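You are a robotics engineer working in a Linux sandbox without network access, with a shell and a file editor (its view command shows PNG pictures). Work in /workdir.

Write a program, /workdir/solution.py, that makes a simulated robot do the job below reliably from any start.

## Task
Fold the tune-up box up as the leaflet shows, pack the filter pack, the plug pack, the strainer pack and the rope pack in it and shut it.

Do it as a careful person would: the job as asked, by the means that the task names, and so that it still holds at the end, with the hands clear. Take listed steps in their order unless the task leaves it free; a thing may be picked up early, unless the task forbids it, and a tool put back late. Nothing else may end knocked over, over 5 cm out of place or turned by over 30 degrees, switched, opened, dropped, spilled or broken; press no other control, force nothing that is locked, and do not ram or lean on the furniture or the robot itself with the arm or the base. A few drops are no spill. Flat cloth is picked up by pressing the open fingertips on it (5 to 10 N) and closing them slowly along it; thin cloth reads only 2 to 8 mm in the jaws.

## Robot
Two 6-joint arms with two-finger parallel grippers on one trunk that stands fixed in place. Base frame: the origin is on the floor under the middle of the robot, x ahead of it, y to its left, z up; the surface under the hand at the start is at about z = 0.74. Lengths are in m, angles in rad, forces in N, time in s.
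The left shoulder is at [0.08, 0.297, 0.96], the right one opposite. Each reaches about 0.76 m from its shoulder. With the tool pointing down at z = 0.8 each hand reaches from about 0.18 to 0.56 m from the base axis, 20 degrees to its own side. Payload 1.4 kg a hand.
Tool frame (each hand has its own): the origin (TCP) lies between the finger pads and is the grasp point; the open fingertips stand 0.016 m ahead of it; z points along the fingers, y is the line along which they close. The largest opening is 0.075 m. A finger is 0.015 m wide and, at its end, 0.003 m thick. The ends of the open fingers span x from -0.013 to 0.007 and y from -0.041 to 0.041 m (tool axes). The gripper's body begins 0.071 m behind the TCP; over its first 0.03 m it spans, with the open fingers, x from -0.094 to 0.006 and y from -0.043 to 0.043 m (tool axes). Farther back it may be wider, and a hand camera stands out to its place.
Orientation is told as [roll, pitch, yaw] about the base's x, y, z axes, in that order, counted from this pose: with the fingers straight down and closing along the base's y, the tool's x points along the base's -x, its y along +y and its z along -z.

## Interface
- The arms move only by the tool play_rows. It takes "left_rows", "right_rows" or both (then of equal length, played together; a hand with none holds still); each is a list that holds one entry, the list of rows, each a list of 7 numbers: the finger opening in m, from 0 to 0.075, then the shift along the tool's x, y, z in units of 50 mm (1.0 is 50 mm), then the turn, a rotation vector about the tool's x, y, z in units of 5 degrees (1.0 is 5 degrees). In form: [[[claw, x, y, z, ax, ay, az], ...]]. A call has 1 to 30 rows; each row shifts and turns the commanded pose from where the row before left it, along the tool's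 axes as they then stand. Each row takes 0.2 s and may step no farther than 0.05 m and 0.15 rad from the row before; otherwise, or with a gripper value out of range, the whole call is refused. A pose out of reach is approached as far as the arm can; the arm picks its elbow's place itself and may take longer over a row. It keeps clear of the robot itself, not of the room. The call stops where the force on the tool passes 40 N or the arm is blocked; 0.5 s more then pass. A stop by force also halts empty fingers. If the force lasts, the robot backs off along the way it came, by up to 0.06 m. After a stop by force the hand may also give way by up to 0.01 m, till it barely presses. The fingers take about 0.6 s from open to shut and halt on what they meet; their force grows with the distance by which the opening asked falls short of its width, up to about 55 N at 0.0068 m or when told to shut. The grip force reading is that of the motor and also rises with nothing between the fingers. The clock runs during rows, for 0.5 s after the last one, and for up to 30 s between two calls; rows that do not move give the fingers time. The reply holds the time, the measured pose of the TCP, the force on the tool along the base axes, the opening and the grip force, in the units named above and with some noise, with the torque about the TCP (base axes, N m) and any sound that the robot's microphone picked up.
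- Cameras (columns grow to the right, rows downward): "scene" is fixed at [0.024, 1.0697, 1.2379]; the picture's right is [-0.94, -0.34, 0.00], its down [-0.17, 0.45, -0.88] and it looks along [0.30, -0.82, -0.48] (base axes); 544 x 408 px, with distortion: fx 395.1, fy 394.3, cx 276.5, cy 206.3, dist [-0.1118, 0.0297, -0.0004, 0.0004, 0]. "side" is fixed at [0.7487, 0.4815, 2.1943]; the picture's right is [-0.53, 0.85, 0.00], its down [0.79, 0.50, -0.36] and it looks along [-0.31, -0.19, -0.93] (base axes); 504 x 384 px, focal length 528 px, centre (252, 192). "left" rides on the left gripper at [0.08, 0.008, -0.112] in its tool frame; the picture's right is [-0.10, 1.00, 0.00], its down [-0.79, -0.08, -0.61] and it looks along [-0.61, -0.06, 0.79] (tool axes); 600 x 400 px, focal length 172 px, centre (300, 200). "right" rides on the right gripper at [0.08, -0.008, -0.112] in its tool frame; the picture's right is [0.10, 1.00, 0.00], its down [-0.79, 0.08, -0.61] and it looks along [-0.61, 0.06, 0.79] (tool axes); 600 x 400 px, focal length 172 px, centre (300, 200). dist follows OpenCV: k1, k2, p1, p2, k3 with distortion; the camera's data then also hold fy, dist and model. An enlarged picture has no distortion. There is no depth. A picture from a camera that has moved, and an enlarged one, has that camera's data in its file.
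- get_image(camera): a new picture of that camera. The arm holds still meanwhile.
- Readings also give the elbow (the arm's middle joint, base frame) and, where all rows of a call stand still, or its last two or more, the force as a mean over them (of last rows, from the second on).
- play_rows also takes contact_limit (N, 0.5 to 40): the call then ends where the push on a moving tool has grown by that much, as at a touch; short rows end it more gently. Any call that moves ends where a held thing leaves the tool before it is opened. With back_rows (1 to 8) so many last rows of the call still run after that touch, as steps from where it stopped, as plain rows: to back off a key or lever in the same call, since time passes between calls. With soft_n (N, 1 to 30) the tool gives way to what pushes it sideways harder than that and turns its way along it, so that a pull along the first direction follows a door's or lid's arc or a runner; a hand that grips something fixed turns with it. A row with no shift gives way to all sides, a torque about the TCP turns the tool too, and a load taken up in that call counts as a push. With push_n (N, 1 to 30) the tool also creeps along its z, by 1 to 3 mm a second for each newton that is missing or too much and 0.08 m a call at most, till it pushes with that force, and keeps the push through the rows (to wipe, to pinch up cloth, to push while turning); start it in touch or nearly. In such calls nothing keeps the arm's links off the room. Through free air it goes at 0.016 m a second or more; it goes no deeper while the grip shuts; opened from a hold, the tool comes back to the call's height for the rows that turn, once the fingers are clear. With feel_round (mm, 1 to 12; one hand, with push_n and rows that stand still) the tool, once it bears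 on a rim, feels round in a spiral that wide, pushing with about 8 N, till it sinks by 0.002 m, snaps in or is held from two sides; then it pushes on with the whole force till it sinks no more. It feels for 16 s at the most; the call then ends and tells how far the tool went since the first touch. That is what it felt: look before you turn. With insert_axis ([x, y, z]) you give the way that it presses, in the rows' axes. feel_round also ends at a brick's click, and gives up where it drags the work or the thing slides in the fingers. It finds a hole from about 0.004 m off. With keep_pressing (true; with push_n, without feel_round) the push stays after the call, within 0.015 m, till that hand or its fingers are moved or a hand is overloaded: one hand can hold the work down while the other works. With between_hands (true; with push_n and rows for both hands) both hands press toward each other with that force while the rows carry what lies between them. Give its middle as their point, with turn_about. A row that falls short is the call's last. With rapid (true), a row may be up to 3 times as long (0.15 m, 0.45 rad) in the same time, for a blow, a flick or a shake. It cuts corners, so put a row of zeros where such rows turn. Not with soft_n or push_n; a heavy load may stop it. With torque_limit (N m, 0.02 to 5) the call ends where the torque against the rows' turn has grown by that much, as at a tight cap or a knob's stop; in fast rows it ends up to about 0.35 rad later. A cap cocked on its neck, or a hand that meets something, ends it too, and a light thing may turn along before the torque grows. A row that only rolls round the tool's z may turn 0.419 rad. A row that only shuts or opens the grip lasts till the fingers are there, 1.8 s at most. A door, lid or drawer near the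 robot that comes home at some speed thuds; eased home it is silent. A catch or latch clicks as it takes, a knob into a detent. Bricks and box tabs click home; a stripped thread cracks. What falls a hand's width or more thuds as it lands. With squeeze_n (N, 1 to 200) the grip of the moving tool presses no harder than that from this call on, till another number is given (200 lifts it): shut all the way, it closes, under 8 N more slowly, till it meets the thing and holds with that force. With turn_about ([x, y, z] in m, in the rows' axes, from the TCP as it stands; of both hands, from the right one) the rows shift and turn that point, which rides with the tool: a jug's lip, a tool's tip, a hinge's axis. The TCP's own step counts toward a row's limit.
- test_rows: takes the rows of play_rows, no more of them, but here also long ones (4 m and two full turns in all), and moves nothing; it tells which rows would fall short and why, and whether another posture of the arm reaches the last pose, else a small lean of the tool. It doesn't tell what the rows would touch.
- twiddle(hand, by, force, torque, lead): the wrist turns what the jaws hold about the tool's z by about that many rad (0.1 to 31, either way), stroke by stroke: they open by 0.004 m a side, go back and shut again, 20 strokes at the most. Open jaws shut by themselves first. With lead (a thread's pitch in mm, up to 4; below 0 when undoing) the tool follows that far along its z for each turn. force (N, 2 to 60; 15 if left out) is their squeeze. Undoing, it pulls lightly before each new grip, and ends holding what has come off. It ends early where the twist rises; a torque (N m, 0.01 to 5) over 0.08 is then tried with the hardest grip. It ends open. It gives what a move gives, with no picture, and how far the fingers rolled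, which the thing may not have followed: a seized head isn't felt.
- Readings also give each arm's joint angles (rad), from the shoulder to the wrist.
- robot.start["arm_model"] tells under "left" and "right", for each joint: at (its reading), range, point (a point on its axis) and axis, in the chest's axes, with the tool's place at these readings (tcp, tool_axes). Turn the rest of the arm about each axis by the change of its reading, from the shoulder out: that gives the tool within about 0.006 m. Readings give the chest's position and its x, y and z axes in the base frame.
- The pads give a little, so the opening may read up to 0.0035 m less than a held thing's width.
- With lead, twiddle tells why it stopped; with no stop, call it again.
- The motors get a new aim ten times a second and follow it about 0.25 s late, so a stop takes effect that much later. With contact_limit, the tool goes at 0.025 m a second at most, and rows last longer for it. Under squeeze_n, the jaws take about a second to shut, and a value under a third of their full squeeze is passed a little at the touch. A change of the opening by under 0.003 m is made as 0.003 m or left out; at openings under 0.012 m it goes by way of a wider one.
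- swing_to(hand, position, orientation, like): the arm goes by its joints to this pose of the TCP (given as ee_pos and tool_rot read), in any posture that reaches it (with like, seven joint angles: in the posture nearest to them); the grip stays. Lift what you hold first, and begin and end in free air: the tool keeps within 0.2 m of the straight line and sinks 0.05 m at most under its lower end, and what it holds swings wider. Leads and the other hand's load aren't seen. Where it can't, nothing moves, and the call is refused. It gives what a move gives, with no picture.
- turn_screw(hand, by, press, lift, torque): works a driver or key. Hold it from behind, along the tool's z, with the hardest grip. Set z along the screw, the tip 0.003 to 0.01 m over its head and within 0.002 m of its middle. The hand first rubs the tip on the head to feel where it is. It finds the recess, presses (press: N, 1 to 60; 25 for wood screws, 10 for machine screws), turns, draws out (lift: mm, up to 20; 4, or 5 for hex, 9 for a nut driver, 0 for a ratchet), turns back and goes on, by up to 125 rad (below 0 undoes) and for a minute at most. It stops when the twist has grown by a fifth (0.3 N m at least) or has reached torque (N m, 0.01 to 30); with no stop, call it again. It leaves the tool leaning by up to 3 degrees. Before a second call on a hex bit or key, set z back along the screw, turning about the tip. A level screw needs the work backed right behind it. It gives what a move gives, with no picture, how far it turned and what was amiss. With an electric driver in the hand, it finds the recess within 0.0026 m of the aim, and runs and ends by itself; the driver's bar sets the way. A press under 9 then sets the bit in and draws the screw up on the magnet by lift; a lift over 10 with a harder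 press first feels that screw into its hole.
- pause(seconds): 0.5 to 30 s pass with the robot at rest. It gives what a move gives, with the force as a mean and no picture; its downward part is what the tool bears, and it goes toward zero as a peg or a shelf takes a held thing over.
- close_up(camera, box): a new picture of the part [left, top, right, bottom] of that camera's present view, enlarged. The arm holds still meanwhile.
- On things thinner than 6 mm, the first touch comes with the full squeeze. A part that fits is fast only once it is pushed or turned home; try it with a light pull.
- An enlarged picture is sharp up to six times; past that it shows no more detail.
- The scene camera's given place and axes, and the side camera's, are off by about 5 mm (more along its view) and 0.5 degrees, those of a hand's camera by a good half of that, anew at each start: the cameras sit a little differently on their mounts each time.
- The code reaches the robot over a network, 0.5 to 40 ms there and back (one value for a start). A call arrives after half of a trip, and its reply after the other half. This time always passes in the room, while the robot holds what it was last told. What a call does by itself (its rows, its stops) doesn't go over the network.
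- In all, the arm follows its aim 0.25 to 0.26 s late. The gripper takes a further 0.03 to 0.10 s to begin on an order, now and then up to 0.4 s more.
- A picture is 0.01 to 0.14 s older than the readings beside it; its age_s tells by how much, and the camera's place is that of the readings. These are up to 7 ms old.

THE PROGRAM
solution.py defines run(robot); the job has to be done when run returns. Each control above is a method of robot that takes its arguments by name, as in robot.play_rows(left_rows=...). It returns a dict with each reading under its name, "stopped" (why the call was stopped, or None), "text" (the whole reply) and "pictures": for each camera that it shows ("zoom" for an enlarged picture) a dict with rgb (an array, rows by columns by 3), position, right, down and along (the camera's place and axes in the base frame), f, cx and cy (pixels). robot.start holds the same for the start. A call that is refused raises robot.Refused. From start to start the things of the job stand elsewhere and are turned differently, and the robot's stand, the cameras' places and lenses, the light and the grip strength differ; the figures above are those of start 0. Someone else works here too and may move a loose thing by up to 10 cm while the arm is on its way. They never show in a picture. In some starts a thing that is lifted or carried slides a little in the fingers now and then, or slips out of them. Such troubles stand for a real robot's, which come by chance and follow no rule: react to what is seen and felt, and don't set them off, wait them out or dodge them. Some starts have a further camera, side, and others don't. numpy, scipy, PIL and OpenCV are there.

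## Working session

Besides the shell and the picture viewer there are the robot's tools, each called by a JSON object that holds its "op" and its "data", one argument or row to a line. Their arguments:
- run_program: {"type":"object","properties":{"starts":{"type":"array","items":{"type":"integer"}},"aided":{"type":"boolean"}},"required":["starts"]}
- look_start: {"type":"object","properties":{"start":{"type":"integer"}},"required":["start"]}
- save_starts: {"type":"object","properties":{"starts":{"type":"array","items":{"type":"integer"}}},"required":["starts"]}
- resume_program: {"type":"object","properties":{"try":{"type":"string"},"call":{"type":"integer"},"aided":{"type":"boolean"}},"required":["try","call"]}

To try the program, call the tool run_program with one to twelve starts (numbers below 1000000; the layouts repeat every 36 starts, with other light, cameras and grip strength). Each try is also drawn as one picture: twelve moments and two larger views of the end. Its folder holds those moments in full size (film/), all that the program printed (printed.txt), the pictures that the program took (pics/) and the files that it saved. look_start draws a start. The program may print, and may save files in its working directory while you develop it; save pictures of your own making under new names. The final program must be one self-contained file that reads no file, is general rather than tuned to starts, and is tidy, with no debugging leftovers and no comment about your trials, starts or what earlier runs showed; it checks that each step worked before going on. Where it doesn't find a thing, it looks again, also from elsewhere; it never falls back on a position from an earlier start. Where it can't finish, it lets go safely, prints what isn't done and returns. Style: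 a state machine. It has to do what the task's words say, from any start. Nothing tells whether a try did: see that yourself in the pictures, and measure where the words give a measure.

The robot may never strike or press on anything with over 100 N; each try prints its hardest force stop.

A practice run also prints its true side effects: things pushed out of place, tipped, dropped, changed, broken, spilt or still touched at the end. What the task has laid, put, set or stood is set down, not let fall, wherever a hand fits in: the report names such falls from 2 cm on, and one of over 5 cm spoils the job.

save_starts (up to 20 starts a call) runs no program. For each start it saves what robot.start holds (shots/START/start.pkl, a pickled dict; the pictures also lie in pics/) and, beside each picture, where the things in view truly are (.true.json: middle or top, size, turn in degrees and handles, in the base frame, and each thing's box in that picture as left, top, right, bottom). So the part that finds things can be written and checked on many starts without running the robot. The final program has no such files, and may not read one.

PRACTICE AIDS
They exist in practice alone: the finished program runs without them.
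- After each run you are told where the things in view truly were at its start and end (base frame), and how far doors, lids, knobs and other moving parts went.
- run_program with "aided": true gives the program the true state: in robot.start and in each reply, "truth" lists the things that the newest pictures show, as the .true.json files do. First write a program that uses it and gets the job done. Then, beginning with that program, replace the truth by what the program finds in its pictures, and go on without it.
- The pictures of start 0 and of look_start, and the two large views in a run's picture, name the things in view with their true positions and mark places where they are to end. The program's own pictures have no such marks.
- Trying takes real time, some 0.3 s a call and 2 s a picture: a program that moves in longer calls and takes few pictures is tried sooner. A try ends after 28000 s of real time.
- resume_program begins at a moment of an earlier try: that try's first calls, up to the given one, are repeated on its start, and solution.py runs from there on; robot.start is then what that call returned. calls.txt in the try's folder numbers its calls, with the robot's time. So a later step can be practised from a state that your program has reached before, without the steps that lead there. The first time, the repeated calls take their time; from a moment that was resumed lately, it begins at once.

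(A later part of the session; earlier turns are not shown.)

```bash
cd /workdir; cat src/d_see.py src/e_rig.py
```

```text
from c_box import *


# ---------------------------------------------------------------- seeing

COLOURS = {"rope": (200, 245, 0.33), "plug": (39, 62, 0.52), "filter": (85, 165, 0.33), "strainer": (-15, 14, 0.45),
           "wall": (22, 55, 0.55)}                                  # range of hue, least saturation
TABLE_TINT = np.exp([0.11, 0.0, -0.10])
FOUND = 0.6                     # the share of its contour that has to be seen in place for the box to count as found


def colour_gains(view):
    """Factors that take out a camera's colour cast, judged by the dark table ahead of the robot."""
    pixels = view.project(cuboid(range(360, 700, 10), range(-420, 500, 10), (TABLE_Z,)))[:, None]
    pixels = pixels[view.holds(pixels[:, 0]) & (sample(view.hidden, pixels)[:, 0] < 0.1)]
    if len(pixels) < 50:
        return np.ones(3)
    colours = sample(cv2.GaussianBlur(view.rgb.astype(np.float32), (0, 0), 1.5), pixels)[:, 0] + 2
    colours = colours[colours[:, 0] <= np.median(colours[:, 0])]
    return TABLE_TINT / np.median(colours / colours[:, 1:2], axis=0)


def card_likeness(rgb):
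    """0 to 1 for each pixel: how much its colour is that of brown card, whatever the shade."""
    c = cv2.GaussianBlur(rgb.astype(np.float32), (0, 0), 0.7) + 2
    warmth = np.log(c[..., 0] / c[..., 2])
    tint = np.log(c[..., 0] / c[..., 1]) - 0.42 * warmth
    return (np.clip((warmth - 0.25) / 0.2, 0, 1) * np.clip((1.25 - warmth) / 0.15, 0, 1)
            * np.clip((0.18 - abs(tint)) / 0.06, 0, 1) * np.clip((c[..., 0] - 25) / 20, 0, 1))


def sample(image, pixels):
    p = np.asarray(pixels, np.float32)
    return cv2.remap(image, p[..., 0], p[..., 1], cv2.INTER_LINEAR, borderMode=cv2.BORDER_REPLICATE)


def silhouette(view, parts):
    """Mask of the convex pieces (base frame) in a picture."""
    mask = np.zeros(view.size[::-1], np.uint8)
    for part in parts:
        depth = apply(inv(view.pose), part)[:, 2] - 25
        ahead, behind = depth > 0, depth <= 0
        if not ahead.any():
            continue
        s = (depth[ahead, None] / (depth[ahead, None] - depth[None, behind]))[..., None]
        cuts = (part[ahead, None] * (1 - s) + part[None, behind] * s).reshape(-1, 3)
        pixels = np.clip(view.project(np.vstack([part[ahead], cuts])), -2e4, 2e4)
        cv2.fillConvexPoly(mask, cv2.convexHull(np.round(pixels).astype(np.int32)), 1)
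    return mask


def colour_mask(view, name):
    """The pixels that have the colour of a pack, the white of the leaflet or the orange of the wall."""
    hue, strength, light = view.hsv
    if name == "leaflet":
        mask = (strength < 0.2) & (light > 0.55)
    else:
        low, high, least = COLOURS[name]
        mask = ((hue - low) % 360 < high - low) & (strength > least) & (light > 0.08)
    return (mask & (view.robot == 0)).astype(np.uint8)


def blobs(mask, joined, least):
    """The convex outlines of a mask's patches, the largest first; patches nearer than some pixels count as one."""
    labels, _ = ndimage.label(cv2.dilate(mask, np.ones((joined, joined), np.uint8)))
    areas = np.bincount((labels * mask).ravel())[1:]
    return [cv2.convexHull(np.argwhere((labels == i + 1) & (mask > 0))[:, ::-1].astype(np.int32))[:, 0].astype(float)
            for i in np.argsort(-areas)[:40] if areas[i] >= least]


def fit_cuboid(view, outline, half, pose_of, guesses, hidden):
    """Fits a cuboid, whose pose is a function of some numbers, to a convex outline that may be cut short.

    Returns the pose, the misfit in mm and the share of the outline that was in plain view."""
    ways = np.array([(cosd(a), sind(a)) for a in range(0, 360, 10)])
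    extent = outline @ ways.T
    beyond = outline[extent.argmax(0)] + 2.5 * ways
    covered = cv2.dilate(hidden.astype(np.float32), np.ones((5, 5), np.uint8))
    plain = view.holds(beyond) & (sample(covered, beyond[:, None])[:, 0] == 0)

    def misfit(p):
        F = pose_of(p)
        over = (view.project(apply(F, CORNERS * half)) @ ways.T).max(0) - extent.max(0) - 0.5
        scale = max(apply(inv(view.pose), F[:3, 3])[2], 50.0) / view.f[0]
        return scale * np.where(plain, over, np.minimum(over, 0.03 * over))

    result = min((optimize.least_squares(misfit, p, loss="soft_l1", f_scale=2.0, max_nfev=30) for p in guesses),
                 key=lambda r: r.cost)
    return pose_of(result.x), math.sqrt(np.sum(result.fun ** 2) / max(plain.sum(), 1)), plain.mean()


def table_edge(views, inward, offsets, alongs):
    """The innermost line (inward normal, offset) on the table's level along which the colour jumps; None if there is none."""
    turns = np.arange(-3, 3.1, 0.75)
    jump, seen = np.zeros((2, len(turns), len(offsets)))
    for view in views:
        shades = np.log(cv2.GaussianBlur(view.rgb.astype(np.float32), (0, 0), 0.7) + 10)
        for i, normal in enumerate(rot(Z, turn) @ inward for turn in turns):
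            points = offsets[:, None, None] * normal + alongs[None, :, None] * np.cross(Z, normal) + TABLE_Z * Z
            inner, outer = (view.project(points + side * normal) for side in (4, -4))
            clear = np.all([view.holds(p, 3) & (sample(view.hidden + view.box, p) < 0.1) for p in (inner, outer)], axis=0)
            clear &= np.linalg.norm(inner - outer, axis=2) > 2.5
            change = np.abs(sample(shades, outer) - sample(shades, inner)).max(2)
            jump[i] += np.sum(clear * np.clip((change - 0.05) / 0.12, 0, 1), axis=1)
            seen[i] += clear.sum(1)
    scores = ndimage.gaussian_filter1d(jump / (seen + 6), 1.0, axis=1)
    strong = np.flatnonzero(scores.max(0) > 0.5)
    if not strong.size:
        return None
    scores[:, offsets < offsets[strong[-1]] - 14] = 0
    i, j = np.unravel_index(scores.argmax(), scores.shape)
    return rot(Z, turns[i]) @ inward, offsets[j]


def build_edge_samples():
    """Points along the panels' outlines, with panel number, direction along and direction outward."""
    rows = []
    for i, (_, _, _, outline) in enumerate(PANELS.values()):
        after = np.roll(outline, -1, 0)
        turn = np.sign(np.sum(outline[:, 0] * after[:, 1] - outline[:, 1] * after[:, 0]))
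        for a, b in zip(outline, after):
            length = np.linalg.norm(b - a)
            count, t = int(length / 6), (b - a) / length
            rows += [[i, *(a + (k + 0.5) / count * (b - a)), CARD / 2, *t, 0, turn * t[1], -turn * t[0], 0]
                     for k in range(count)]
    rows = np.array(rows)
    return rows[:, 0].astype(int), rows[:, 1:4], rows[:, 4:7], rows[:, 7:]


EDGE_PANEL, EDGE_POINT, EDGE_ALONG, EDGE_OUT = build_edge_samples()


def panel_slabs(frames):
    return [apply(frames[name], np.vstack([np.c_[outline, np.full(len(outline), z)] for z in (0, CARD)]))
            for name, (_, _, _, outline) in PANELS.items()]


def edge_points(frames):
    stack = np.array([frames[name] for name in PANELS])[EDGE_PANEL]
    return np.einsum("nij,nj->ni", stack[:, :3, :3], EDGE_POINT) + stack[:, :3, 3]


def outline_in(view, frames):
    """The points of the box's outer contour: panel numbers, places, pixels and outward directions."""
    R, middle = np.array([frames[name][:3, :3] for name in PANELS])[EDGE_PANEL], edge_points(frames)
    along, out = np.einsum("nij,nj->ni", R, EDGE_ALONG), np.einsum("nij,nj->ni", R, EDGE_OUT)
    across = np.cross(middle - view.pose[:3, 3], along)
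    across *= np.sign(np.sum(across * out, 1))[:, None] / (np.linalg.norm(across, axis=1)[:, None] + 1e-9)
    points = middle + R[:, :, 2] * (CARD / 2 * np.sign(np.sum(across * R[:, :, 2], 1)))[:, None]
    pixels = view.project(points)
    tangent = view.project(points + along) - pixels
    normal = np.c_[tangent[:, 1], -tangent[:, 0]] / (np.linalg.norm(tangent, axis=1)[:, None] + 1e-9)
    normal *= np.sign(np.sum((view.project(points + across) - pixels) * normal, 1))[:, None]
    box = silhouette(view, panel_slabs(frames)).astype(np.float32)
    beyond = sample(box, pixels[:, None] + np.array([2.5, 4.0])[None, :, None] * normal[:, None]).max(1)
    keep = view.holds(pixels, 4) & (apply(inv(view.pose), points)[:, 2] > 40) & (beyond < 0.3)
    return EDGE_PANEL[keep], points[keep], pixels[keep], normal[keep]


def find_card_edges(view, pixels, normals, reach, hidden):
    """Offsets along the normals to where the card ends, and whether such an edge was found."""
    s = np.arange(-np.ceil(reach.max()) - 4, np.ceil(reach.max()) + 4.01, 0.5)
    line = pixels[:, None] + s[None, :, None] * normals[:, None]
    step = ndimage.correlate1d(sample(view.card, line), np.r_[np.ones(6), 0, -np.ones(6)] / 6, mode="nearest")
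    slope = -ndimage.gaussian_filter1d(sample(view.warm, line), 1.5, order=1)
    usable = (step > 0.45) & (abs(s) <= reach[:, None]) & (sample(hidden, line) < 0.1) & view.holds(line, 2)
    score = np.where(usable, slope, 0) * np.exp(-0.5 * (s / reach[:, None]) ** 2)
    i, n = np.clip(score.argmax(1), 1, len(s) - 2), np.arange(len(pixels))
    a, b, c = slope[n, i - 1], slope[n, i], slope[n, i + 1]
    return s[i] + 0.5 * np.clip(0.5 * (a - c) / (a - 2 * b + c - 1e-9), -1, 1), score[n, i] > 0.6


def edge_pairs(view, frames, depths):
    """Pairs of points just inside and just outside the box's contour."""
    R = np.array([frames[name][:3, :3] for name in PANELS])[EDGE_PANEL]
    middle, out = edge_points(frames), np.einsum("nij,nj->ni", R, EDGE_OUT)
    middle, out = np.tile(middle[::2], (len(depths), 1)), np.vstack([depth * out[::2] for depth in depths])
    box, beyond = silhouette(view, panel_slabs(frames)).astype(np.float32), view.project(middle + out)
    keep = (sample(box, beyond[:, None])[:, 0] < 0.1) & view.holds(beyond)
    return (middle - out)[keep], (middle + out)[keep]


def best_shift(sightings, pivot, spans, steps):
    """The move (x, y, yaw) on the table that puts most of a thing's colour inside its contour and least outside.

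    A sighting is a view, the colour's likeness in it, and the pairs of points inside and outside the contour."""
    xs, ys, yaws = (step * np.arange(-math.ceil(span / step), math.ceil(span / step) + 1) for span, step in zip(spans, steps))
    shifts = cuboid(xs, ys, (0,))
    scores = np.zeros((len(yaws), len(shifts)))
    for view, likeness, pairs in sightings:
        for row, yaw in zip(scores, yaws if len(pairs[0]) else ()):
            pixels = [view.project(apply(turn_about(pivot, Z, yaw), points) + shifts[:, None]) for points in pairs]
            clear = np.all([view.holds(p) & (sample(view.hidden, p) < 0.1) for p in pixels], axis=0)
            row += np.sum(clear * (sample(likeness, pixels[0]) - sample(likeness, pixels[1]) - 0.3), axis=1)
    scores -= 0.05 * (np.linalg.norm(shifts, axis=1) + 3 * np.abs(yaws)[:, None]) * min(1.0, 100 / spans[0])
    i, j = np.unravel_index(scores.argmax(), scores.shape)
    return np.array([*shifts[j, :2], yaws[i]]), scores.max()


def locate(sightings_at, place, span, turn):
    """Searches round a place (x, y, yaw), first coarsely, then finely; returns the best place and its score."""
    for spans, steps, depths in (((span, span, turn), (12, 12, 5), (9, 20)), ((9, 9, 4), (3, 3, 1.3), (4, 8))):
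        move, score = best_shift(sightings_at(place, depths), np.array([*place[:2], TABLE_Z]), spans, steps)
        place = place + move
    return place, score


def flutes(view, F, ear):
    """How strongly the pattern of the card's flutes shows where an ear's upper edge would be."""
    su, sv = np.sign(PANELS[ear][3][0])
    v = np.arange(88.0, 143.0)
    u = np.interp(v, (124, 143.2), (148, 138))
    lines = [np.c_[su * (u + du), sv * v, np.full(len(v), z)] for z in np.linspace(-1, 4, 5) for du in (-1.5, 0, 1.5)]
    pixels = view.project(apply(F, np.array(lines)))
    shade = np.log(sample(view.rgb[..., 0].astype(np.float32), pixels) + 10)
    ripple = np.clip(shade - ndimage.uniform_filter1d(shade, 8, axis=1), -0.3, 0.3)
    ripple *= (sample(view.hidden, pixels) < 0.1) * view.holds(pixels)
    return np.abs(np.mean(ripple * np.exp(2j * np.pi * v / FLUTE), 1)).max()


def agreement(view, frames, panel=""):
    """How well the box's silhouette covers card, in square millimetres; an ear also counts by its cut edge."""
    scale = np.linalg.norm(frames["floor"][:3, 3] - view.pose[:3, 3]) / view.f[0]
    score = scale ** 2 * np.sum(silhouette(view, panel_slabs(frames)) * (view.card - 0.5) * (1 - view.hidden))
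    return score + (1e4 * flutes(view, frames[panel], panel) if panel.endswith(" ear") else 0.0)


def is_plain(view, pixels, normals, middle):
    """Whether the contour can be told there: the card is lit, and what lies behind it is the table near by."""
    lit = sample(view.rgb[..., 0].astype(np.float32), (pixels - 3 * normals)[:, None])[:, 0] > 45
    near = np.linalg.norm(view.on_level(pixels, TABLE_Z) - middle, axis=1) < 480
    return lit & near & (view.rays(pixels)[:, 2] < 0)


class Estimate:
    """Kalman filter over the errors of arms and cameras, the box's place and its crease angles."""

    SLACK = np.array([1.6] * 3 + [0.3] * 3)

    def __init__(self):
        spreads = {"place": [1.0, 1.0, 0.2], "creases": [0.2] * len(CREASES)}
        for hand in HANDS:
            spreads[hand, "arm"] = [3.0] * 6 + [12.0] * 3 + [2.0] * 15 + [3.0] * 3
            spreads[hand, "mount"] = [3.5] * 3 + [0.35] * 3
            spreads[hand, "slack"] = list(self.SLACK)
        for camera in ("scene", "side"):
            spreads[camera] = [8.0, 8.0, 12.0] + [0.7] * 3
        ends = np.cumsum([len(s) for s in spreads.values()])
        self.part = {key: np.arange(end - len(s), end) for (key, s), end in zip(spreads.items(), ends)}
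        self.P = np.diag(np.concatenate(list(spreads.values())) ** 2)
        self.x = np.zeros(ends[-1])
        self.last_joints = {}
        self.lying_on = "floor"

    def loosen(self, index, spread, value=None):
        """Forgets what was known about some of the state."""
        self.P[index, :] = self.P[:, index] = 0
        self.P[index, index] = np.square(spread)
        if value is not None:
            self.x[index] = value

    def blur(self, index, spread):
        """Adds to the uncertainty of some of the state."""
        self.P[index, index] += np.square(spread)

    def crease_index(self, name):
        return self.part["creases"][CREASES.index(name)]

    def box(self, x=None):
        return planar(*(self.x if x is None else x)[self.part["place"]], TABLE_Z)

    def move_box(self, T):
        self.x[self.part["place"]] = *T[:2, 3], heading(T[:, 0])

    def angles(self, x=None):
        return dict(zip(CREASES, (self.x if x is None else x)[self.part["creases"]]))

    def frames(self, x=None, changes=None):
        """Where the panels of the flat blank now are, or would be with other angles or lying on another panel."""
        state = {"lying on": self.lying_on, **self.angles(x), **(changes or {})}
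        frames = panel_frames(state)
        root = self.box(x) @ inv(frames[state["lying on"]])
        return {name: root @ F for name, F in frames.items()}

    @staticmethod
    def nudge(d):
        return frame(from_rotvec(d[3:]), d[:3])

    def tool_at(self, hand, q, x=None):
        x = self.x if x is None else x
        return true_pose(hand, q, x[self.part[hand, "arm"]]) @ self.nudge(x[self.part[hand, "slack"]])

    def tool(self, hand, read, x=None):
        """Where the TCP truly is when it reads as given."""
        return self.tool_at(hand, posture(hand, read)[0], x)

    def reading(self, hand, true):
        """What the TCP has to read to be truly at a pose."""
        read = true
        for _ in range(4):
            read = read @ inv(self.tool(hand, read)) @ true
        return read

    def camera(self, view, x=None):
        x = self.x if x is None else x
        if view.name not in HANDS:
            return view.given @ self.nudge(x[self.part[view.name]])
        mount = camera_mount(view.name)
        return self.tool(view.name, view.given @ inv(mount), x) @ mount @ self.nudge(x[self.part[view.name, "mount"]])

    def arm_moved(self, hand, read):
        """The play in the joints is the less known the farther the arm has gone since its last picture."""
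        q = posture(hand, read)[0]
        kept = math.exp(-np.abs(q - self.last_joints.get(hand, q)).max() / 20)
        index = self.part[hand, "slack"]
        self.x[index] *= kept
        self.P[index, :] *= kept
        self.P[:, index] *= kept
        self.P[index, index] += (1 - kept ** 2) * self.SLACK ** 2
        self.last_joints[hand] = q

    def _jacobian(self, view, x, panels, points, normals):
        """How far each contour point moves along its normal, per unit of each state variable."""
        pose, eps = self.camera(view, x), 0.01
        J = np.zeros((len(points), len(x)))
        pixels = view.project(points, pose)
        keys = [(view.name, k) for k in ("arm", "mount", "slack")] if view.name in HANDS else [view.name]
        for j in np.concatenate([self.part[k] for k in keys]):
            moved = self.camera(view, x + eps * (np.arange(len(x)) == j))
            J[:, j] = np.sum((view.project(points, moved) - pixels) * normals, 1) / eps
        back = np.array([inv(F) for F in self.frames(x).values()])
        for j in np.concatenate([self.part["place"], self.part["creases"]]):
            change = (np.array(list(self.frames(x + eps * (np.arange(len(x)) == j)).values())) @ back)[panels]
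            moved = np.einsum("nij,nj->ni", change[:, :3, :3], points) + change[:, :3, 3]
            J[:, j] = np.sum((view.project(moved, pose) - pixels) * normals, 1) / eps
        return J

    def _solve(self, x, J, offsets, weights):
        """One Kalman update, linearised at x."""
        information = np.linalg.inv(self.P) + J.T @ (J * weights[:, None])
        P = np.linalg.inv(information)
        return self.x + P @ (J.T @ (weights * (offsets + J @ (x - self.x)))), P

    def search(self, views, span, turn):
        """Looks for the box round its last place; returns the state with the place found."""
        x, index = self.x.copy(), self.part["place"]

        def sightings_at(place, depths):
            x[index] = place
            return [(view, view.card, edge_pairs(view, self.frames(x), depths)) for view in views]

        x[index] = locate(sightings_at, x[index], span, turn)[0]
        return x

    def scan(self, views, x, crease):
        """Tries a crease at all angles, and enters the one that agrees best with the pictures."""
        index = [self.crease_index(name) for name in ((crease, "inner") if crease == "ridge" else (crease,))]
        angles = np.arange(0, 111, 3.0)
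        scores = []
        for angle in angles:
            x[index] = angle / len(index)
            scores.append(sum(agreement(view, self.frames(x), crease) for view in views))
        x[index] = angles[np.argmax(scores)] / len(index)
        self.loosen(index, 5.0, x[index])

    def fit(self, views, x):
        """Takes in the box's contour from pictures, starting from a guess of the state.

        Returns the share of the contour that was found in place."""
        P = self.P
        for widest in (18, 12, 8, 5, 3, 2.5):
            J, offsets, found, reach, plain = [], [], [], [], []
            for view in views:
                view.pose = self.camera(view, x)
                panels, points, pixels, normals = outline_in(view, self.frames(x))
                clear = sample(view.hidden, pixels[:, None])[:, 0] < 0.1 if len(pixels) else np.zeros(0, bool)
                if clear.sum() < 5:
                    continue
                J.append(self._jacobian(view, x, panels[clear], points[clear], normals[clear]))
                reach.append(np.clip(3 * np.sqrt(np.sum(J[-1] @ self.P * J[-1], 1)), 2.5, widest))
                edges = find_card_edges(view, pixels[clear], normals[clear], reach[-1], view.hidden)
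                offsets.append(edges[0])
                found.append(edges[1])
                plain.append(edges[1] | is_plain(view, pixels[clear], normals[clear], self.box(x)[:3, 3]))
            if not J:
                return 0.0
            J, offsets, found, reach, plain = (np.concatenate(a) for a in (J, offsets, found, reach, plain))
            start, rest = x, offsets
            for scale in (1.0, 0.5, 0.25, 0.15):
                weights = found / (1 + (rest / np.maximum(scale * reach, 0.7)) ** 2) ** 2
                x, P = self._solve(start, J, offsets, weights)
                rest = offsets - J @ (x - start)
        share = np.sum(found & (abs(rest) < 1.2)) / max(plain.sum(), 30)
        if share >= FOUND:
            self.x, self.P = x, P
        for view in views:
            view.pose = self.camera(view)
        return share

    def fit_fingertips(self, view, gap):
        """Ties a hand camera to its fingers, from a close picture of the open fingertips over card."""
        hand = view.name
        index = self.part[hand, "mount"]
        tips = np.array([(6.3, s * (gap / 2 + 1.3), 15.3) for s in (-1, 1)])

        def predict(d):
            return view.project(tips, camera_mount(hand) @ self.nudge(d)).ravel()

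        seen, scale = [], view.f[0] / 172
        for u, v in predict(self.x[index]).reshape(2, 2):
            left, top = int(u - 14 * scale), int(v - 14 * scale)
            if left < 0 or top < 0:
                return False
            red = cv2.GaussianBlur(view.rgb[top:int(v + 14 * scale), left:int(u + 14 * scale), 0], (0, 0), 1.0)
            labels, _ = ndimage.label(red < 0.5 * (np.percentile(red, 3) + np.percentile(red, 65)))
            bottom = labels[-1][labels[-1] > 0]
            if not bottom.size:
                return False
            rows, columns = np.nonzero(labels == np.bincount(bottom).argmax())
            near = rows <= rows.min() + 0.8 * scale
            if rows.min() == 0 or np.ptp(columns[near]) > 5 * scale:
                return False
            seen += [left + columns[near].mean(), top + rows.min() - 0.5]
        J = np.zeros((4, len(self.x)))
        base = predict(self.x[index])
        J[:, index] = np.column_stack([(predict(self.x[index] + 0.01 * e) - base) / 0.01 for e in np.eye(6)])
        self.x, self.P = self._solve(self.x, J, np.array(seen) - base, np.full(4, 1 / (0.25 * scale) ** 2))
        return True
from d_see import *


# ---------------------------------------------------------------- hands and eyes together

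TRUNK = {"plate": (shift(42, 0, 829), np.array([122.0, 445.0, 29.0])),
         "above the plate": (shift(0, 0, 893), np.array([172.0, 410.0, 50.0]))}


def other(hand):
    return HANDS[hand == "left"]


class Rig:
    """Moves the hands in true coordinates and keeps the estimate up to date."""

    def __init__(self, robot):
        self.hands = Hands(robot)
        self.estimate = Estimate()
        self.things = {}                # name -> (pose, half size) of what stands on the table
        self.packed = {}                # the same for what lies in the box, relative to the box
        self.held = None                # hand, pack, and the tool's pose in the pack's frame
        self.gains = {}

    def carries(self, hand):
        return self.held is not None and self.held[0] == hand

    def where(self, hand):
        return self.estimate.tool(hand, self.hands.pose(hand))

    def aimed(self, hand):
        return self.estimate.tool(hand, self.hands.told[hand])

    def pushing(self, hand, T, force, point):
        """The aim at which the soft joints, held back at a pose, make a point of the tool exert a force."""
        q = posture(hand, self.estimate.reading(hand, T))[0]
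        return self.estimate.tool_at(hand, q + joint_give(hand, q, point) @ force)

    def move(self, paths, **options):
        readings = {h: [self.estimate.reading(h, T) for T in path] for h, path in paths.items()}
        if any(posture(h, T)[1] < 1 for h, path in readings.items() for T in path):
            raise Trouble("a pose is out of the arm's reach")
        stopped = self.hands.move(readings, **options)
        if stopped and "left the tool" not in stopped and "contact_limit" not in options:
            raise Trouble("the arm was stopped: " + stopped)
        return stopped

    def go(self, hand, *poses, grip=None, **options):
        return self.move({hand: poses}, grips=None if grip is None else {hand: grip}, **options)

    def rebase(self, hand):
        """Takes the pose of a free hand as its command, which pushing lets drift."""
        self.hands.told[hand] = self.hands.pose(hand)

    def home_in(self, hand, T, within=1.2, **options):
        """Brings a free hand to a pose, making up for what the soft joints fall short."""
        self.go(hand, T, **{"speed": 80.0, "settle": 1, **options})
        for _ in range(3):
            short = apply(self.where(hand), TIP * Z) - apply(T, TIP * Z)
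            if np.linalg.norm(short) < within or np.linalg.norm(self.hands.force(hand)) > 12:
                break
            self.rebase(hand)
            self.go(hand, T, settle=1)

    def swing(self, hand, T):
        return self.hands.swing(hand, self.estimate.reading(hand, T))

    def robot_parts(self, without_camera_of=None):
        plate, half = TRUNK["plate"]
        parts = [apply(plate, CORNERS * half), rod((0, 0, 300), (0, 0, 840), 75)]
        for hand in HANDS:
            T = self.where(hand)
            parts.append(rod(arm_base(hand) - 110 * Z, arm_base(hand), 55))
            own = gripper_parts(hand, self.hands.gap(hand))
            parts += [apply(T, p) for p in (own[:-2] if hand == without_camera_of else own)] + arm_parts(hand, T)
        return parts

    def prepare(self, camera, picture):
        view = View(camera, picture)
        if camera in HANDS:
            self.estimate.arm_moved(camera, view.given @ inv(camera_mount(camera)))
        view.pose = self.estimate.camera(view)
        grow = 2 * int(np.clip(view.f[0] / 130, 5, 14)) + 1
        view.robot = cv2.dilate(silhouette(view, self.robot_parts(camera)), np.ones((grow, grow), np.uint8))
        things = silhouette(view, [apply(F, CORNERS * (half + 5)) for F, half in self.things.values()])
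        view.hidden = (view.robot | things).astype(np.float32)
        view.box = cv2.dilate(silhouette(view, panel_slabs(self.estimate.frames())), np.ones((grow, grow), np.uint8))
        if camera not in self.gains:
            self.gains[camera] = colour_gains(view)
        view.rgb = np.clip(view.rgb * self.gains[camera], 0, 255).astype(np.uint8)
        smooth = cv2.GaussianBlur(view.rgb.astype(np.float32) / 255, (0, 0), 0.6)
        view.hsv = cv2.cvtColor(smooth, cv2.COLOR_RGB2HSV).transpose(2, 0, 1)
        view.card = card_likeness(view.rgb)
        view.warm = view.rgb[..., 0].astype(np.float32) - view.rgb[..., 2]
        return view

    def view(self, camera, around=None):
        """A new picture; enlarged to hold the given points, if any."""
        if around is None:
            return self.prepare(camera, self.hands.picture(camera))
        whole = View(camera, self.hands.robot.start["pictures"][camera])
        pose = self.estimate.camera(whole) if camera not in HANDS else self.where(camera) @ camera_mount(camera)
        pixels = whole.project(around, pose)
        low = np.clip(pixels.min(0), 0, np.array(whole.size) - 40)
        high = np.clip(pixels.max(0), low + 39, whole.size)
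        return self.prepare(camera, self.hands.picture(camera, [*low, *high]))
```

```bash
cd /workdir; cat src/f_plan.py src/f_zeyes.py
```

```text
from e_rig import *


# ---------------------------------------------------------------- keeping clear

FIXED_BALLS = np.array([(60, 300, 978, 60), (60, -300, 978, 60)] + [(-47, 0, z, 27) for z in range(950, 1400, 40)], float)


def panel_block(name, F):
    outline = PANELS[name][3]
    low, high = outline.min(0), outline.max(0)
    return F @ shift(*(low + high) / 2, CARD / 2), np.array([*(high - low) / 2, CARD / 2])


class Blocks:
    """Named cuboids, each a frame at its middle with half its size."""

    def __init__(self, blocks):
        self.blocks, self.names = blocks, list(blocks)
        self.back = np.array([inv(F) for F, _ in blocks.values()])
        self.half = np.array([half for _, half in blocks.values()])

    def gaps(self, balls):
        """The least distance of each cuboid from the balls."""
        local = balls[:, :3] @ self.back[:, :3, :3].transpose(0, 2, 1) + self.back[:, None, :3, 3]
        out = np.abs(local) - self.half[:, None]
        away = np.linalg.norm(np.maximum(out, 0), axis=2) + np.minimum(out.max(2), 0)
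        return (away - balls[:, 3]).min(1)

    def between(self, a, b):
        """The corners of the cuboids that may stand between two points, by name."""
        sides = [np.sign(p) * (np.abs(p) > self.half) for p in (self.back[:, :3] @ (*point, 1) for point in (a, b))]
        return {name: apply(F, CORNERS * half) for (name, (F, half)), both in zip(self.blocks.items(), sides[0] * sides[1])
                if both.max() < 1}


TRUNK_BLOCKS = Blocks(TRUNK)


def ball_gap(a, b):
    return (distance.cdist(a[:, :3], b[:, :3]) - a[:, 3:] - b[:, 3]).min()


def coarse_balls(hand, T, gap):
    return np.vstack([arm_balls(T, posture(hand, T)[2]), finger_balls(T, gap)[::5]])


def leaning(tilt, toward, camera):
    """Tool orientation that leans from the vertical toward one heading, with the camera toward another."""
    return rot(rot(Z, toward) @ Y, tilt) @ aim(-Z, rot(Z, camera) @ X)


def leanings(tilts):
    return [(tilt, leaning(tilt, toward, camera)) for tilt in tilts for camera in range(0, 360, 30)
            for toward in (range(0, 360, 45) if tilt else (0,))]


class Room(Rig):
    """Knows what stands where, and finds ways for the arms."""

    def __init__(self, robot):
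        super().__init__(robot)
        self.random = np.random.default_rng(0)
        self.fussiness = 0.0

    def blocks(self, angles=None):
        frames = self.estimate.frames(changes=angles)
        packed = {name: (frames["floor"] @ F, half) for name, (F, half) in self.packed.items()}
        return Blocks({**{name: panel_block(name, F) for name, F in frames.items()}, **self.things, **packed})

    def joint_room(self, hand, T):
        """How far a true pose is from the arm's limits and from the robot's own body."""
        _, margin, joints = posture(hand, self.estimate.reading(hand, T))
        balls = arm_balls(T, joints)
        return min(margin, TRUNK_BLOCKS.gaps(balls).min(), ball_gap(balls, FIXED_BALLS))

    def room(self, hand, T, gap, blocks, touched=()):
        """The least distance from the things in the room; the fingers may touch those named."""
        body, fingers = arm_balls(T, posture(hand, T)[2]), finger_balls(T, gap)
        free = [name not in touched for name in blocks.names]
        gaps = [blocks.gaps(body).min(), blocks.gaps(fingers)[free].min(initial=99.0),
                (body[:, 2] - body[:, 3]).min() - TABLE_Z]
        if "table" not in touched:
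            gaps.append((fingers[:, 2] - fingers[:, 3]).min() - TABLE_Z)
        return min(gaps)

    def ease(self, hand, poses, gap, touched, blocks, enough=15.0):
        """How comfortably a hand passes through poses; below zero it can't."""
        least = enough
        for T, around in zip(poses, blocks if isinstance(blocks, list) else itertools.repeat(blocks)):
            if posture(hand, T)[1] < -3:
                return -99.0
            least = min(least, self.joint_room(hand, T) - 5 - self.fussiness, self.room(hand, T, gap, around, touched))
            if least < 0:
                return -99.0
        return least

    def best(self, rated, what):
        score, choice = max(rated, key=lambda option: option[0], default=(-99.0, None))
        self.note(f"#best {what}: {score:.1f}")
        if score < -50:
            raise NoRoom("no room to " + what)
        return choice

    def _way_checker(self, hand, ends, gap, load):
        blocks = self.blocks()
        partner = np.vstack([coarse_balls(other(hand), self.where(other(hand)), self.hands.gap(other(hand))),
                             FIXED_BALLS])

        def rooms(q):
            T = self.estimate.tool_at(hand, q)
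            _, margin, joints = posture(hand, true_pose(hand, q))
            balls = np.vstack([arm_balls(T, joints), finger_balls(T, gap)[::5]])
            free = self.room(hand, T, gap, blocks)
            if load is not None:
                carried = np.c_[apply(T, load[:, :3]), load[:, 3]]
                free = min(free, blocks.gaps(carried).min(), (carried[:, 2] - carried[:, 3]).min() - TABLE_Z)
                balls = np.vstack([balls, carried])
            return np.array([margin, TRUNK_BLOCKS.gaps(balls).min(), ball_gap(balls, partner), free])

        wanted = np.array([6.0, 10.0, 22.0, 25.0])
        at_ends = [(q, rooms(q) - 0.5) for q in ends]

        def is_free(q):
            needed = np.min([wanted] + [r + 0.8 * max(0.0, np.abs(q - end).max() - 2) for end, r in at_ends], axis=0)
            return bool(np.all(rooms(q) >= needed))
        return is_free

    def _find_way(self, start, goal, is_free):
        """Joint waypoints from two random trees that grow toward each other."""
        def steps(a, b):
            return np.linspace(a, b, 2 + int(np.abs(b - a).max() / 2.5))[1:]

        def is_clear(a, b):
            return all(is_free(q) for q in self.random.permutation(steps(a, b)))

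        def grow(tree, target):
            branch = min(tree, key=lambda nodes: np.linalg.norm(nodes[-1] - target))
            reached = list(itertools.takewhile(is_free, steps(branch[-1], target)))
            if not reached:
                return None
            tree += [branch + [q] for q in reached[::-1][::6]]
            return branch + [reached[-1]]

        if is_clear(start, goal):
            return [start, goal]
        trees = [[start]], [[goal]]
        for i in range(600):
            spread = np.array([25, 25, 25, 25, 25, 40]) * self.random.uniform(0.2, 1.5)
            target = start + self.random.uniform() * (goal - start) + spread * self.random.normal(size=6)
            first = grow(trees[i % 2], np.clip(target, JOINT_LOW, JOINT_HIGH))
            second = first and grow(trees[1 - i % 2], first[-1])
            if second and np.allclose(first[-1], second[-1]):
                way = (first + second[-2::-1])[::1 - 2 * (i % 2)]
                for _ in range(25):
                    a, b = sorted(self.random.integers(len(way) - 1, size=2))
                    p, q = (way[k] + self.random.uniform() * (way[k + 1] - way[k]) for k in (a, b))
                    if a < b and is_clear(p, q):
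                        way = way[:a + 1] + [p, q] + way[b + 1:]
                return way
        raise Trouble("no free way for the arm")

    def travel(self, hand, T, grip=None, load=None, speed=200.0):
        """Goes to a true pose round everything known; a load is given as balls in the tool frame."""
        self.rebase(hand)
        start = posture(hand, self.hands.told[hand])[0]
        goal, margin, _ = posture(hand, self.estimate.reading(hand, T))
        if margin < 1:
            raise Trouble("a pose is out of the arm's reach")
        gap = max(self.hands.gap(hand), grip or 0.0)
        way = self._find_way(start, goal, self._way_checker(hand, (start, goal), gap, load))
        along = np.r_[0, np.cumsum([np.abs(b - a).max() + 1e-6 for a, b in zip(way, way[1:])])]
        marks = np.linspace(0, along[-1], 2 + int(along[-1] / 4.5))[1:]
        joints = np.column_stack([np.interp(marks, along, column) for column in np.transpose(way)])
        stopped = self.hands.go(hand, *[true_pose(hand, q) for q in joints], grip=grip, speed=speed, turn=40, settle=1)
        if stopped:
            raise Trouble("the arm was stopped on its way: " + stopped)

    def park(self, hand):
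        """Takes a hand to its own side, out of the other one's way."""
        T = frame(TOOL_DOWN, (250, 390 * side_of(hand), 930))
        if apart(self.where(hand), T)[0] > 40:
            self.travel(hand, T)
from f_plan import *


# ---------------------------------------------------------------- finding things

PACK_SIZES = {"filter": (100, 52, 26), "plug": (88, 25, 25), "strainer": (70, 30, 28), "rope": (66, 50, 24)}
PACK_GROUND = cuboid((130, 830), (-620, 520), (TABLE_Z, TABLE_Z + 30))
LEAFLET_FACE = frame(rot(Y, 30)) @ shift(0, 0, 153)                # seen from the middle of its lower edge
LEAFLET_HALF = np.array([1.0, 210.0, 150.0])

# Hand postures for learning the arm's errors: place from the point looked at (x, outward, z), yaw, pitch, roll.
LEARNING_POSES = ((-60, 0, 140, -20, 0, 0), (0, -50, 65, -40, 20, 0), (0, -50, 65, -40, 45, 0), (0, 0, 65, -90, 30, 0),
                  (-30, 0, 65, -40, 10, 35), (-30, 0, 65, -40, 10, -35), (-60, 60, 65, 30, 0, 0), (-100, 0, 65, -120, 0, 0))

# Places from which a hand's camera overlooks the table: hand, x, y, and the heading that it faces.
OUTLOOKS = (("right", 370, -330, -75), ("right", 370, -330, 70), ("right", 450, -160, -50), ("right", 450, -160, 100),
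            ("left", 430, 130, -90), ("right", 270, -300, 0), ("left", 330, 330, 80))


def half_size(name):
    return np.array(PACK_SIZES[name]) / 2


def leaflet_pairs(place, depths):
    """Pairs of points just inside and just outside the leaflet's outline."""
    ring = np.array([(0, s, t, 0, 0, np.sign(t)) for s in np.linspace(-0.9, 0.9, 14) for t in (-1, 1)]
                    + [(0, s, t, 0, np.sign(s), 0) for s in (-1, 1) for t in np.linspace(-0.9, 0.9, 10)])
    F = planar(*place, TABLE_Z) @ LEAFLET_FACE
    return [apply(F, np.vstack([ring[:, :3] * LEAFLET_HALF + side * depth * ring[:, 3:] for depth in depths]))
            for side in (-1, 1)]


def pack_patches(view, name):
    """Patches of a pack's colour that could lie on the table, as (outline, place, millimetres per pixel)."""
    patches, wall = [], colour_mask(view, "wall")
    for outline in blobs(colour_mask(view, name) & silhouette(view, [PACK_GROUND]), 7, 8):
        middle = view.on_level(outline.mean(0), TABLE_Z + 14)
        grain = np.linalg.norm(middle - view.pose[:3, 3]) / view.f[0]
        (left, top), (right, bottom) = (np.maximum(outline.mean(0) + s * 45 / grain, 0).astype(int) for s in (-1, 1))
        on_table = np.all(middle >= PACK_GROUND.min(0)) and np.all(middle <= PACK_GROUND.max(0))
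        if on_table and wall[top:bottom + 1, left:right + 1].mean() < 0.4:
            patches.append((outline, middle, grain))
    return patches[:3]


class Eyes(Room):
    """Finds the box, the packs, the leaflet and the table's edges, and keeps track of them."""

    def __init__(self, robot):
        super().__init__(robot)
        self.unsure = set()             # creases whose angles have to be found anew
        self.calm = True                # whether the box has been left alone since it was last seen
        self.edges = []

    def inland(self, point):
        """How far a point lies within the table's near edge and right end."""
        return min(normal @ point[:3] - offset for normal, offset in self.edges)

    def outlooks(self):
        """Takes a free hand to one outlook after the other, and names it each time."""
        for hand, x, y, facing in OUTLOOKS:
            T = frame(rot(Z, facing) @ TOOL_DOWN, (x, y, TABLE_Z + 170))
            if not self.carries(hand) and self.ease(hand, [T], OPEN, (), self.blocks()) >= 0:
                self.park(other(hand))
                self.travel(hand, T, grip=OPEN)
                yield hand

    def find_table_edges(self):
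        views = []
        for hand in self.outlooks():
            views.append(self.view(hand))
            near = len(views) > 1 and table_edge(views, X, np.arange(100.0, 420.0, 2), np.arange(-430.0, 600.0, 8))
            end = near and table_edge(views, Y, np.arange(-720.0, -380.0, 2), -np.arange(near[1] + 20, 700.0, 6))
            self.note_edges(views)
            if end:
                self.edges = [near, end]
                return
        raise Trouble("the table's edges are not to be seen")

    def find_leaflet(self):
        self.things.pop("leaflet", None)
        views = [self.view(camera) for camera in ("scene", *HANDS)]
        whites = [colour_mask(view, "leaflet").astype(np.float32) for view in views]
        place, score = locate(lambda at, depths: [(view, white, leaflet_pairs(at, depths)) for view, white in zip(views, whites)],
                              np.array([660.0, 170.0, 0.0]), 300, 25)
        self.note(f"leaflet {ints(place)} {score:.0f}")
        if score < 10:
            raise Trouble("the leaflet is not to be seen")
        self.things["leaflet"] = (planar(*place, TABLE_Z) @ LEAFLET_FACE @ shift(20, 0, 0), LEAFLET_HALF + (24, 10, 5))

    # -- the packs

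    def put(self, name, pose):
        """Enters a pack as lying in the box or elsewhere."""
        self.forget(name)
        inside = inv(self.estimate.frames()["floor"]) @ pose
        u, v, _ = apply(inside, CORNERS * half_size(name)).T
        if self.estimate.angles()["front"] > 60 and np.abs(u).max() < 100 and np.abs(v).max() < 92:
            self.packed[name] = inside, half_size(name)
        else:
            self.things[name] = pose, half_size(name)

    def pose_of(self, name):
        """Where a pack was last seen or put; None if that isn't known."""
        if name in self.packed:
            return self.estimate.frames()["floor"] @ self.packed[name][0]
        return self.things[name][0] if name in self.things else None

    def forget(self, name):
        self.things.pop(name, None)
        self.packed.pop(name, None)

    def sight(self, view, name, doubt):
        """Enters a pack if a picture shows it well enough, lying on the table or on card."""
        half, blocks, found = half_size(name), self.blocks(), []
        level = TABLE_Z + half[2] + 1.5
        for outline, middle, grain in pack_patches(view, name):
            covers = [corners for cover, corners in blocks.between(middle, view.pose[:3, 3]).items() if cover != name]
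            pose, misfit, plain = fit_cuboid(view, outline, half, lambda p: planar(*p, level),
                                             [np.array([*middle[:2], yaw]) for yaw in (0, 60, 120)],
                                             view.robot | silhouette(view, covers))
            self.note(f"#sight {view.name[0]} {name} {ints(pose[:2, 3])},{heading(pose[:, 0]):.0f} m{misfit:.1f} p{plain:.2f} g{grain:.1f}")
            if plain > 0.45 and misfit < 2.5 + 0.8 * grain and (misfit + grain) / plain ** 2 < doubt:
                found.append((misfit / plain, pose))
        if found:
            pose = min(found, key=lambda option: option[0])[1]
            before = self.pose_of(name)
            self.put(name, pose @ planar(0, 0, 180 * (before is not None and pose[:3, 0] @ before[:3, 0] < 0)))
        return bool(found)

    def spot_packs(self, camera, names, doubt=9.0):
        """Looks for packs with one camera, closely where need be; returns the names of those it didn't find."""
        view = self.view(camera) if names else None
        return [name for name in names if not self.sight(view, name, min(doubt, 4.0))
                and not any(self.sight(self.view(camera, middle + CORNERS * (85, 85, 20)), name, doubt)
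                            for _, middle, _ in pack_patches(view, name))]

    def see_pack(self, hand, name, expected):
        """Makes sure that the pack below a hand still lies about where it was."""
        if self.spot_packs(hand, [name], 7.0) and self.spot_packs("scene", [name]):
            self.forget(name)
        if self.pose_of(name) is None or sum(apart(expected, self.pose_of(name))) > 30:
            raise Trouble(f"the {name} pack is not where it was")

    def see_held(self, hand, name, grasp):
        """The grasp (the tool in the pack's frame) as it is now, since the pack may have slid in the fingers."""
        view, tool = self.view(hand), self.where(hand)
        held = tool @ inv(grasp)
        area = silhouette(view, [apply(held, CORNERS * (half_size(name) + (35, 6, 30)))])
        outlines = blobs(colour_mask(view, name) & area, 31, 100)
        if not outlines:
            raise Trouble(f"the {name} pack is not in the fingers")
        pose, misfit, plain = fit_cuboid(view, outlines[0], half_size(name), lambda p: held @ frame(rot(Y, p[3]), p[:3]),
                                         [np.zeros(4)], view.robot)
        self.note(f"#held {name} {ints((inv(held) @ pose)[:3, 3])} {ints(rotvec((inv(held) @ pose)[:3, :3]))} {misfit:.1f} {plain:.2f}")
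        return inv(pose) @ tool if misfit < 2.5 and plain > 0.3 else grasp

    def find_packs(self, names):
        """Looks for packs with the fixed camera and then, as long as one is missing, from several places."""
        missing = self.spot_packs("scene", names)
        for hand in self.outlooks() if missing else ():
            missing = self.spot_packs(hand, missing)
            if not missing:
                return
        for name in missing:
            self.forget(name)
        if missing:
            raise Trouble("no sight of the pack: " + ", ".join(missing))

    # -- the box

    def assume(self, angles, spread=3.0):
        for crease, angle in angles.items():
            self.estimate.loosen(self.estimate.crease_index(crease), spread, angle)

    def disturbed(self, *creases, drift=4.0):
        """Notes that the box may have slid, and that some creases have new angles."""
        self.unsure.update(creases)
        self.calm = False
        self.estimate.blur(self.estimate.part["place"], [drift, drift, 0.35 * drift])
        for crease, angle in self.estimate.angles().items():
            self.estimate.blur(self.estimate.crease_index(crease), 2.0 if angle > 3 else 0.2)

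    def overview(self, margin=30.0):
        """The fixed camera's picture, enlarged round the box."""
        corners = np.vstack(panel_slabs(self.estimate.frames()))
        return self.view("scene", (corners[None] + margin * CORNERS[:, None]).reshape(-1, 3))

    def fit_box(self, views, span, turn):
        """Searches for the box and takes in what the pictures show of it; returns whether it was found."""
        estimate, place = self.estimate, self.estimate.part["place"]
        before = estimate.x.copy(), estimate.P.copy()
        x = estimate.search(views, span, turn)
        estimate.blur(place, np.abs(x - estimate.x)[place] + (1.5, 1.5, 0.5))
        for crease in sorted(self.unsure, key=CREASES.index):
            estimate.scan(views, x, crease)
        share = estimate.fit(views, x)
        self.note(f"#fit {'+'.join(v.name[0] for v in views)} {span} {share:.2f} d={ints((estimate.x - before[0])[place])}")
        if share < FOUND:
            estimate.x, estimate.P = before
            return False
        self.unsure, self.calm = set(), True
        return True

    def refind_box(self, views):
        """Searches widely; the box may also have rocked over its back crease."""
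        estimate = self.estimate
        for _ in range(2):
            if self.fit_box(views, 130, 30):
                return
            if estimate.angles()["back"] > 10:
                estimate.lying_on = "floor" if estimate.lying_on == "back" else "back"
                self.disturbed("back")
        raise Trouble("the box is not to be made out")

    def look(self, hand):
        """Brings the estimate up to date from where a hand is."""
        expected, calm = self.estimate.frames()["floor"], self.calm
        views = [self.view(hand)] + ([] if calm else [self.overview()])
        if not self.fit_box(views, 24, 8):
            self.refind_box(views[:1] + [self.overview(130)])
            if calm and sum(apart(expected, self.estimate.frames()["floor"])) > 30:
                raise Trouble("the box is not where it was")

    def find_box(self):
        """Finds the flat blank anywhere on the table."""
        estimate, place = self.estimate, self.estimate.part["place"]
        scene = self.view("scene")
        estimate.loosen(place, (20, 20, 3), (430, 180, 0))
        estimate.x = estimate.search([scene], 260, 50)
        found = [self.fit_box([scene], 12, 5)] + [self.fit_box([self.view(hand)], 70, 10) for hand in HANDS]
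        if sum(found) < 2:
            raise Trouble("the blank is not to be seen")

    # -- learning the errors of arms and cameras

    def learn_arm(self, hand):
        """Looks at the box from many postures."""
        s, middle = side_of(hand), self.estimate.box()[:3, 3]
        middle = arm_base(hand) + (middle - arm_base(hand)) * min(1.0, 450 / np.linalg.norm((middle - arm_base(hand))[:2]))
        self.park(other(hand))
        for x, y, z, yaw, pitch, roll in LEARNING_POSES:
            R = rot(Z, s * yaw) @ rot(Y, -pitch) @ rot(X, s * roll) @ TOOL_DOWN
            poses = (frame(R, (middle[0] + x - back, middle[1] + s * y, TABLE_Z + z + up)) for up in (0, 30, 60) for back in (0, 50))
            T = next((T for T in poses if self.ease(hand, [T], OPEN, (), self.blocks(), 30) >= 10), None)
            if T is not None:
                self.travel(hand, T, grip=OPEN)
                self.fit_box([self.view(hand)], 24, 8)

    def learn_fingertips(self, hand):
        """Takes a close picture of the open fingertips against flat card; returns whether that worked."""
        frames, blocks, rated = self.estimate.frames(), self.blocks(), []
        for u, v, yaw, pitch in itertools.product((-40, 0, 40), (-150, -100, -50, 0, 50, 200), range(-90, 91, 30), (0, 20)):
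            T = frame(rot(Z, yaw) @ rot(Y, -pitch) @ TOOL_DOWN, apply(self.estimate.box(), (u, v, 52)))
            camera = (T @ camera_mount(hand))[:3, 3]
            rays = apply(T, [(6, side * 52, TIP + 8) for side in (-1, 1)]) - camera
            behind = apply(inv(frames["floor"]), camera + rays * (TABLE_Z - camera[2]) / rays[:, 2:])
            if np.all(np.abs(behind[:, 0]) < 80) and np.all(behind[:, 1] > -180) and np.all(behind[:, 1] < 290):
                rated.append((self.ease(hand, [T], OPEN, (), blocks) - 0.02 * abs(yaw) - 0.02 * abs(v) - 0.1 * pitch, T))
        for _, T in sorted((option for option in rated if option[0] > -50), key=lambda option: -option[0])[:3]:
            self.park(other(hand))
            self.travel(hand, T, grip=OPEN)
            self.look(hand)
            close = self.view(hand, apply(self.where(hand), cuboid((-12, 25), (-60, 60), (TIP,))))
            if self.estimate.fit_fingertips(close, self.hands.gap(hand)):
                self.look(hand)
                return True
        return False
```

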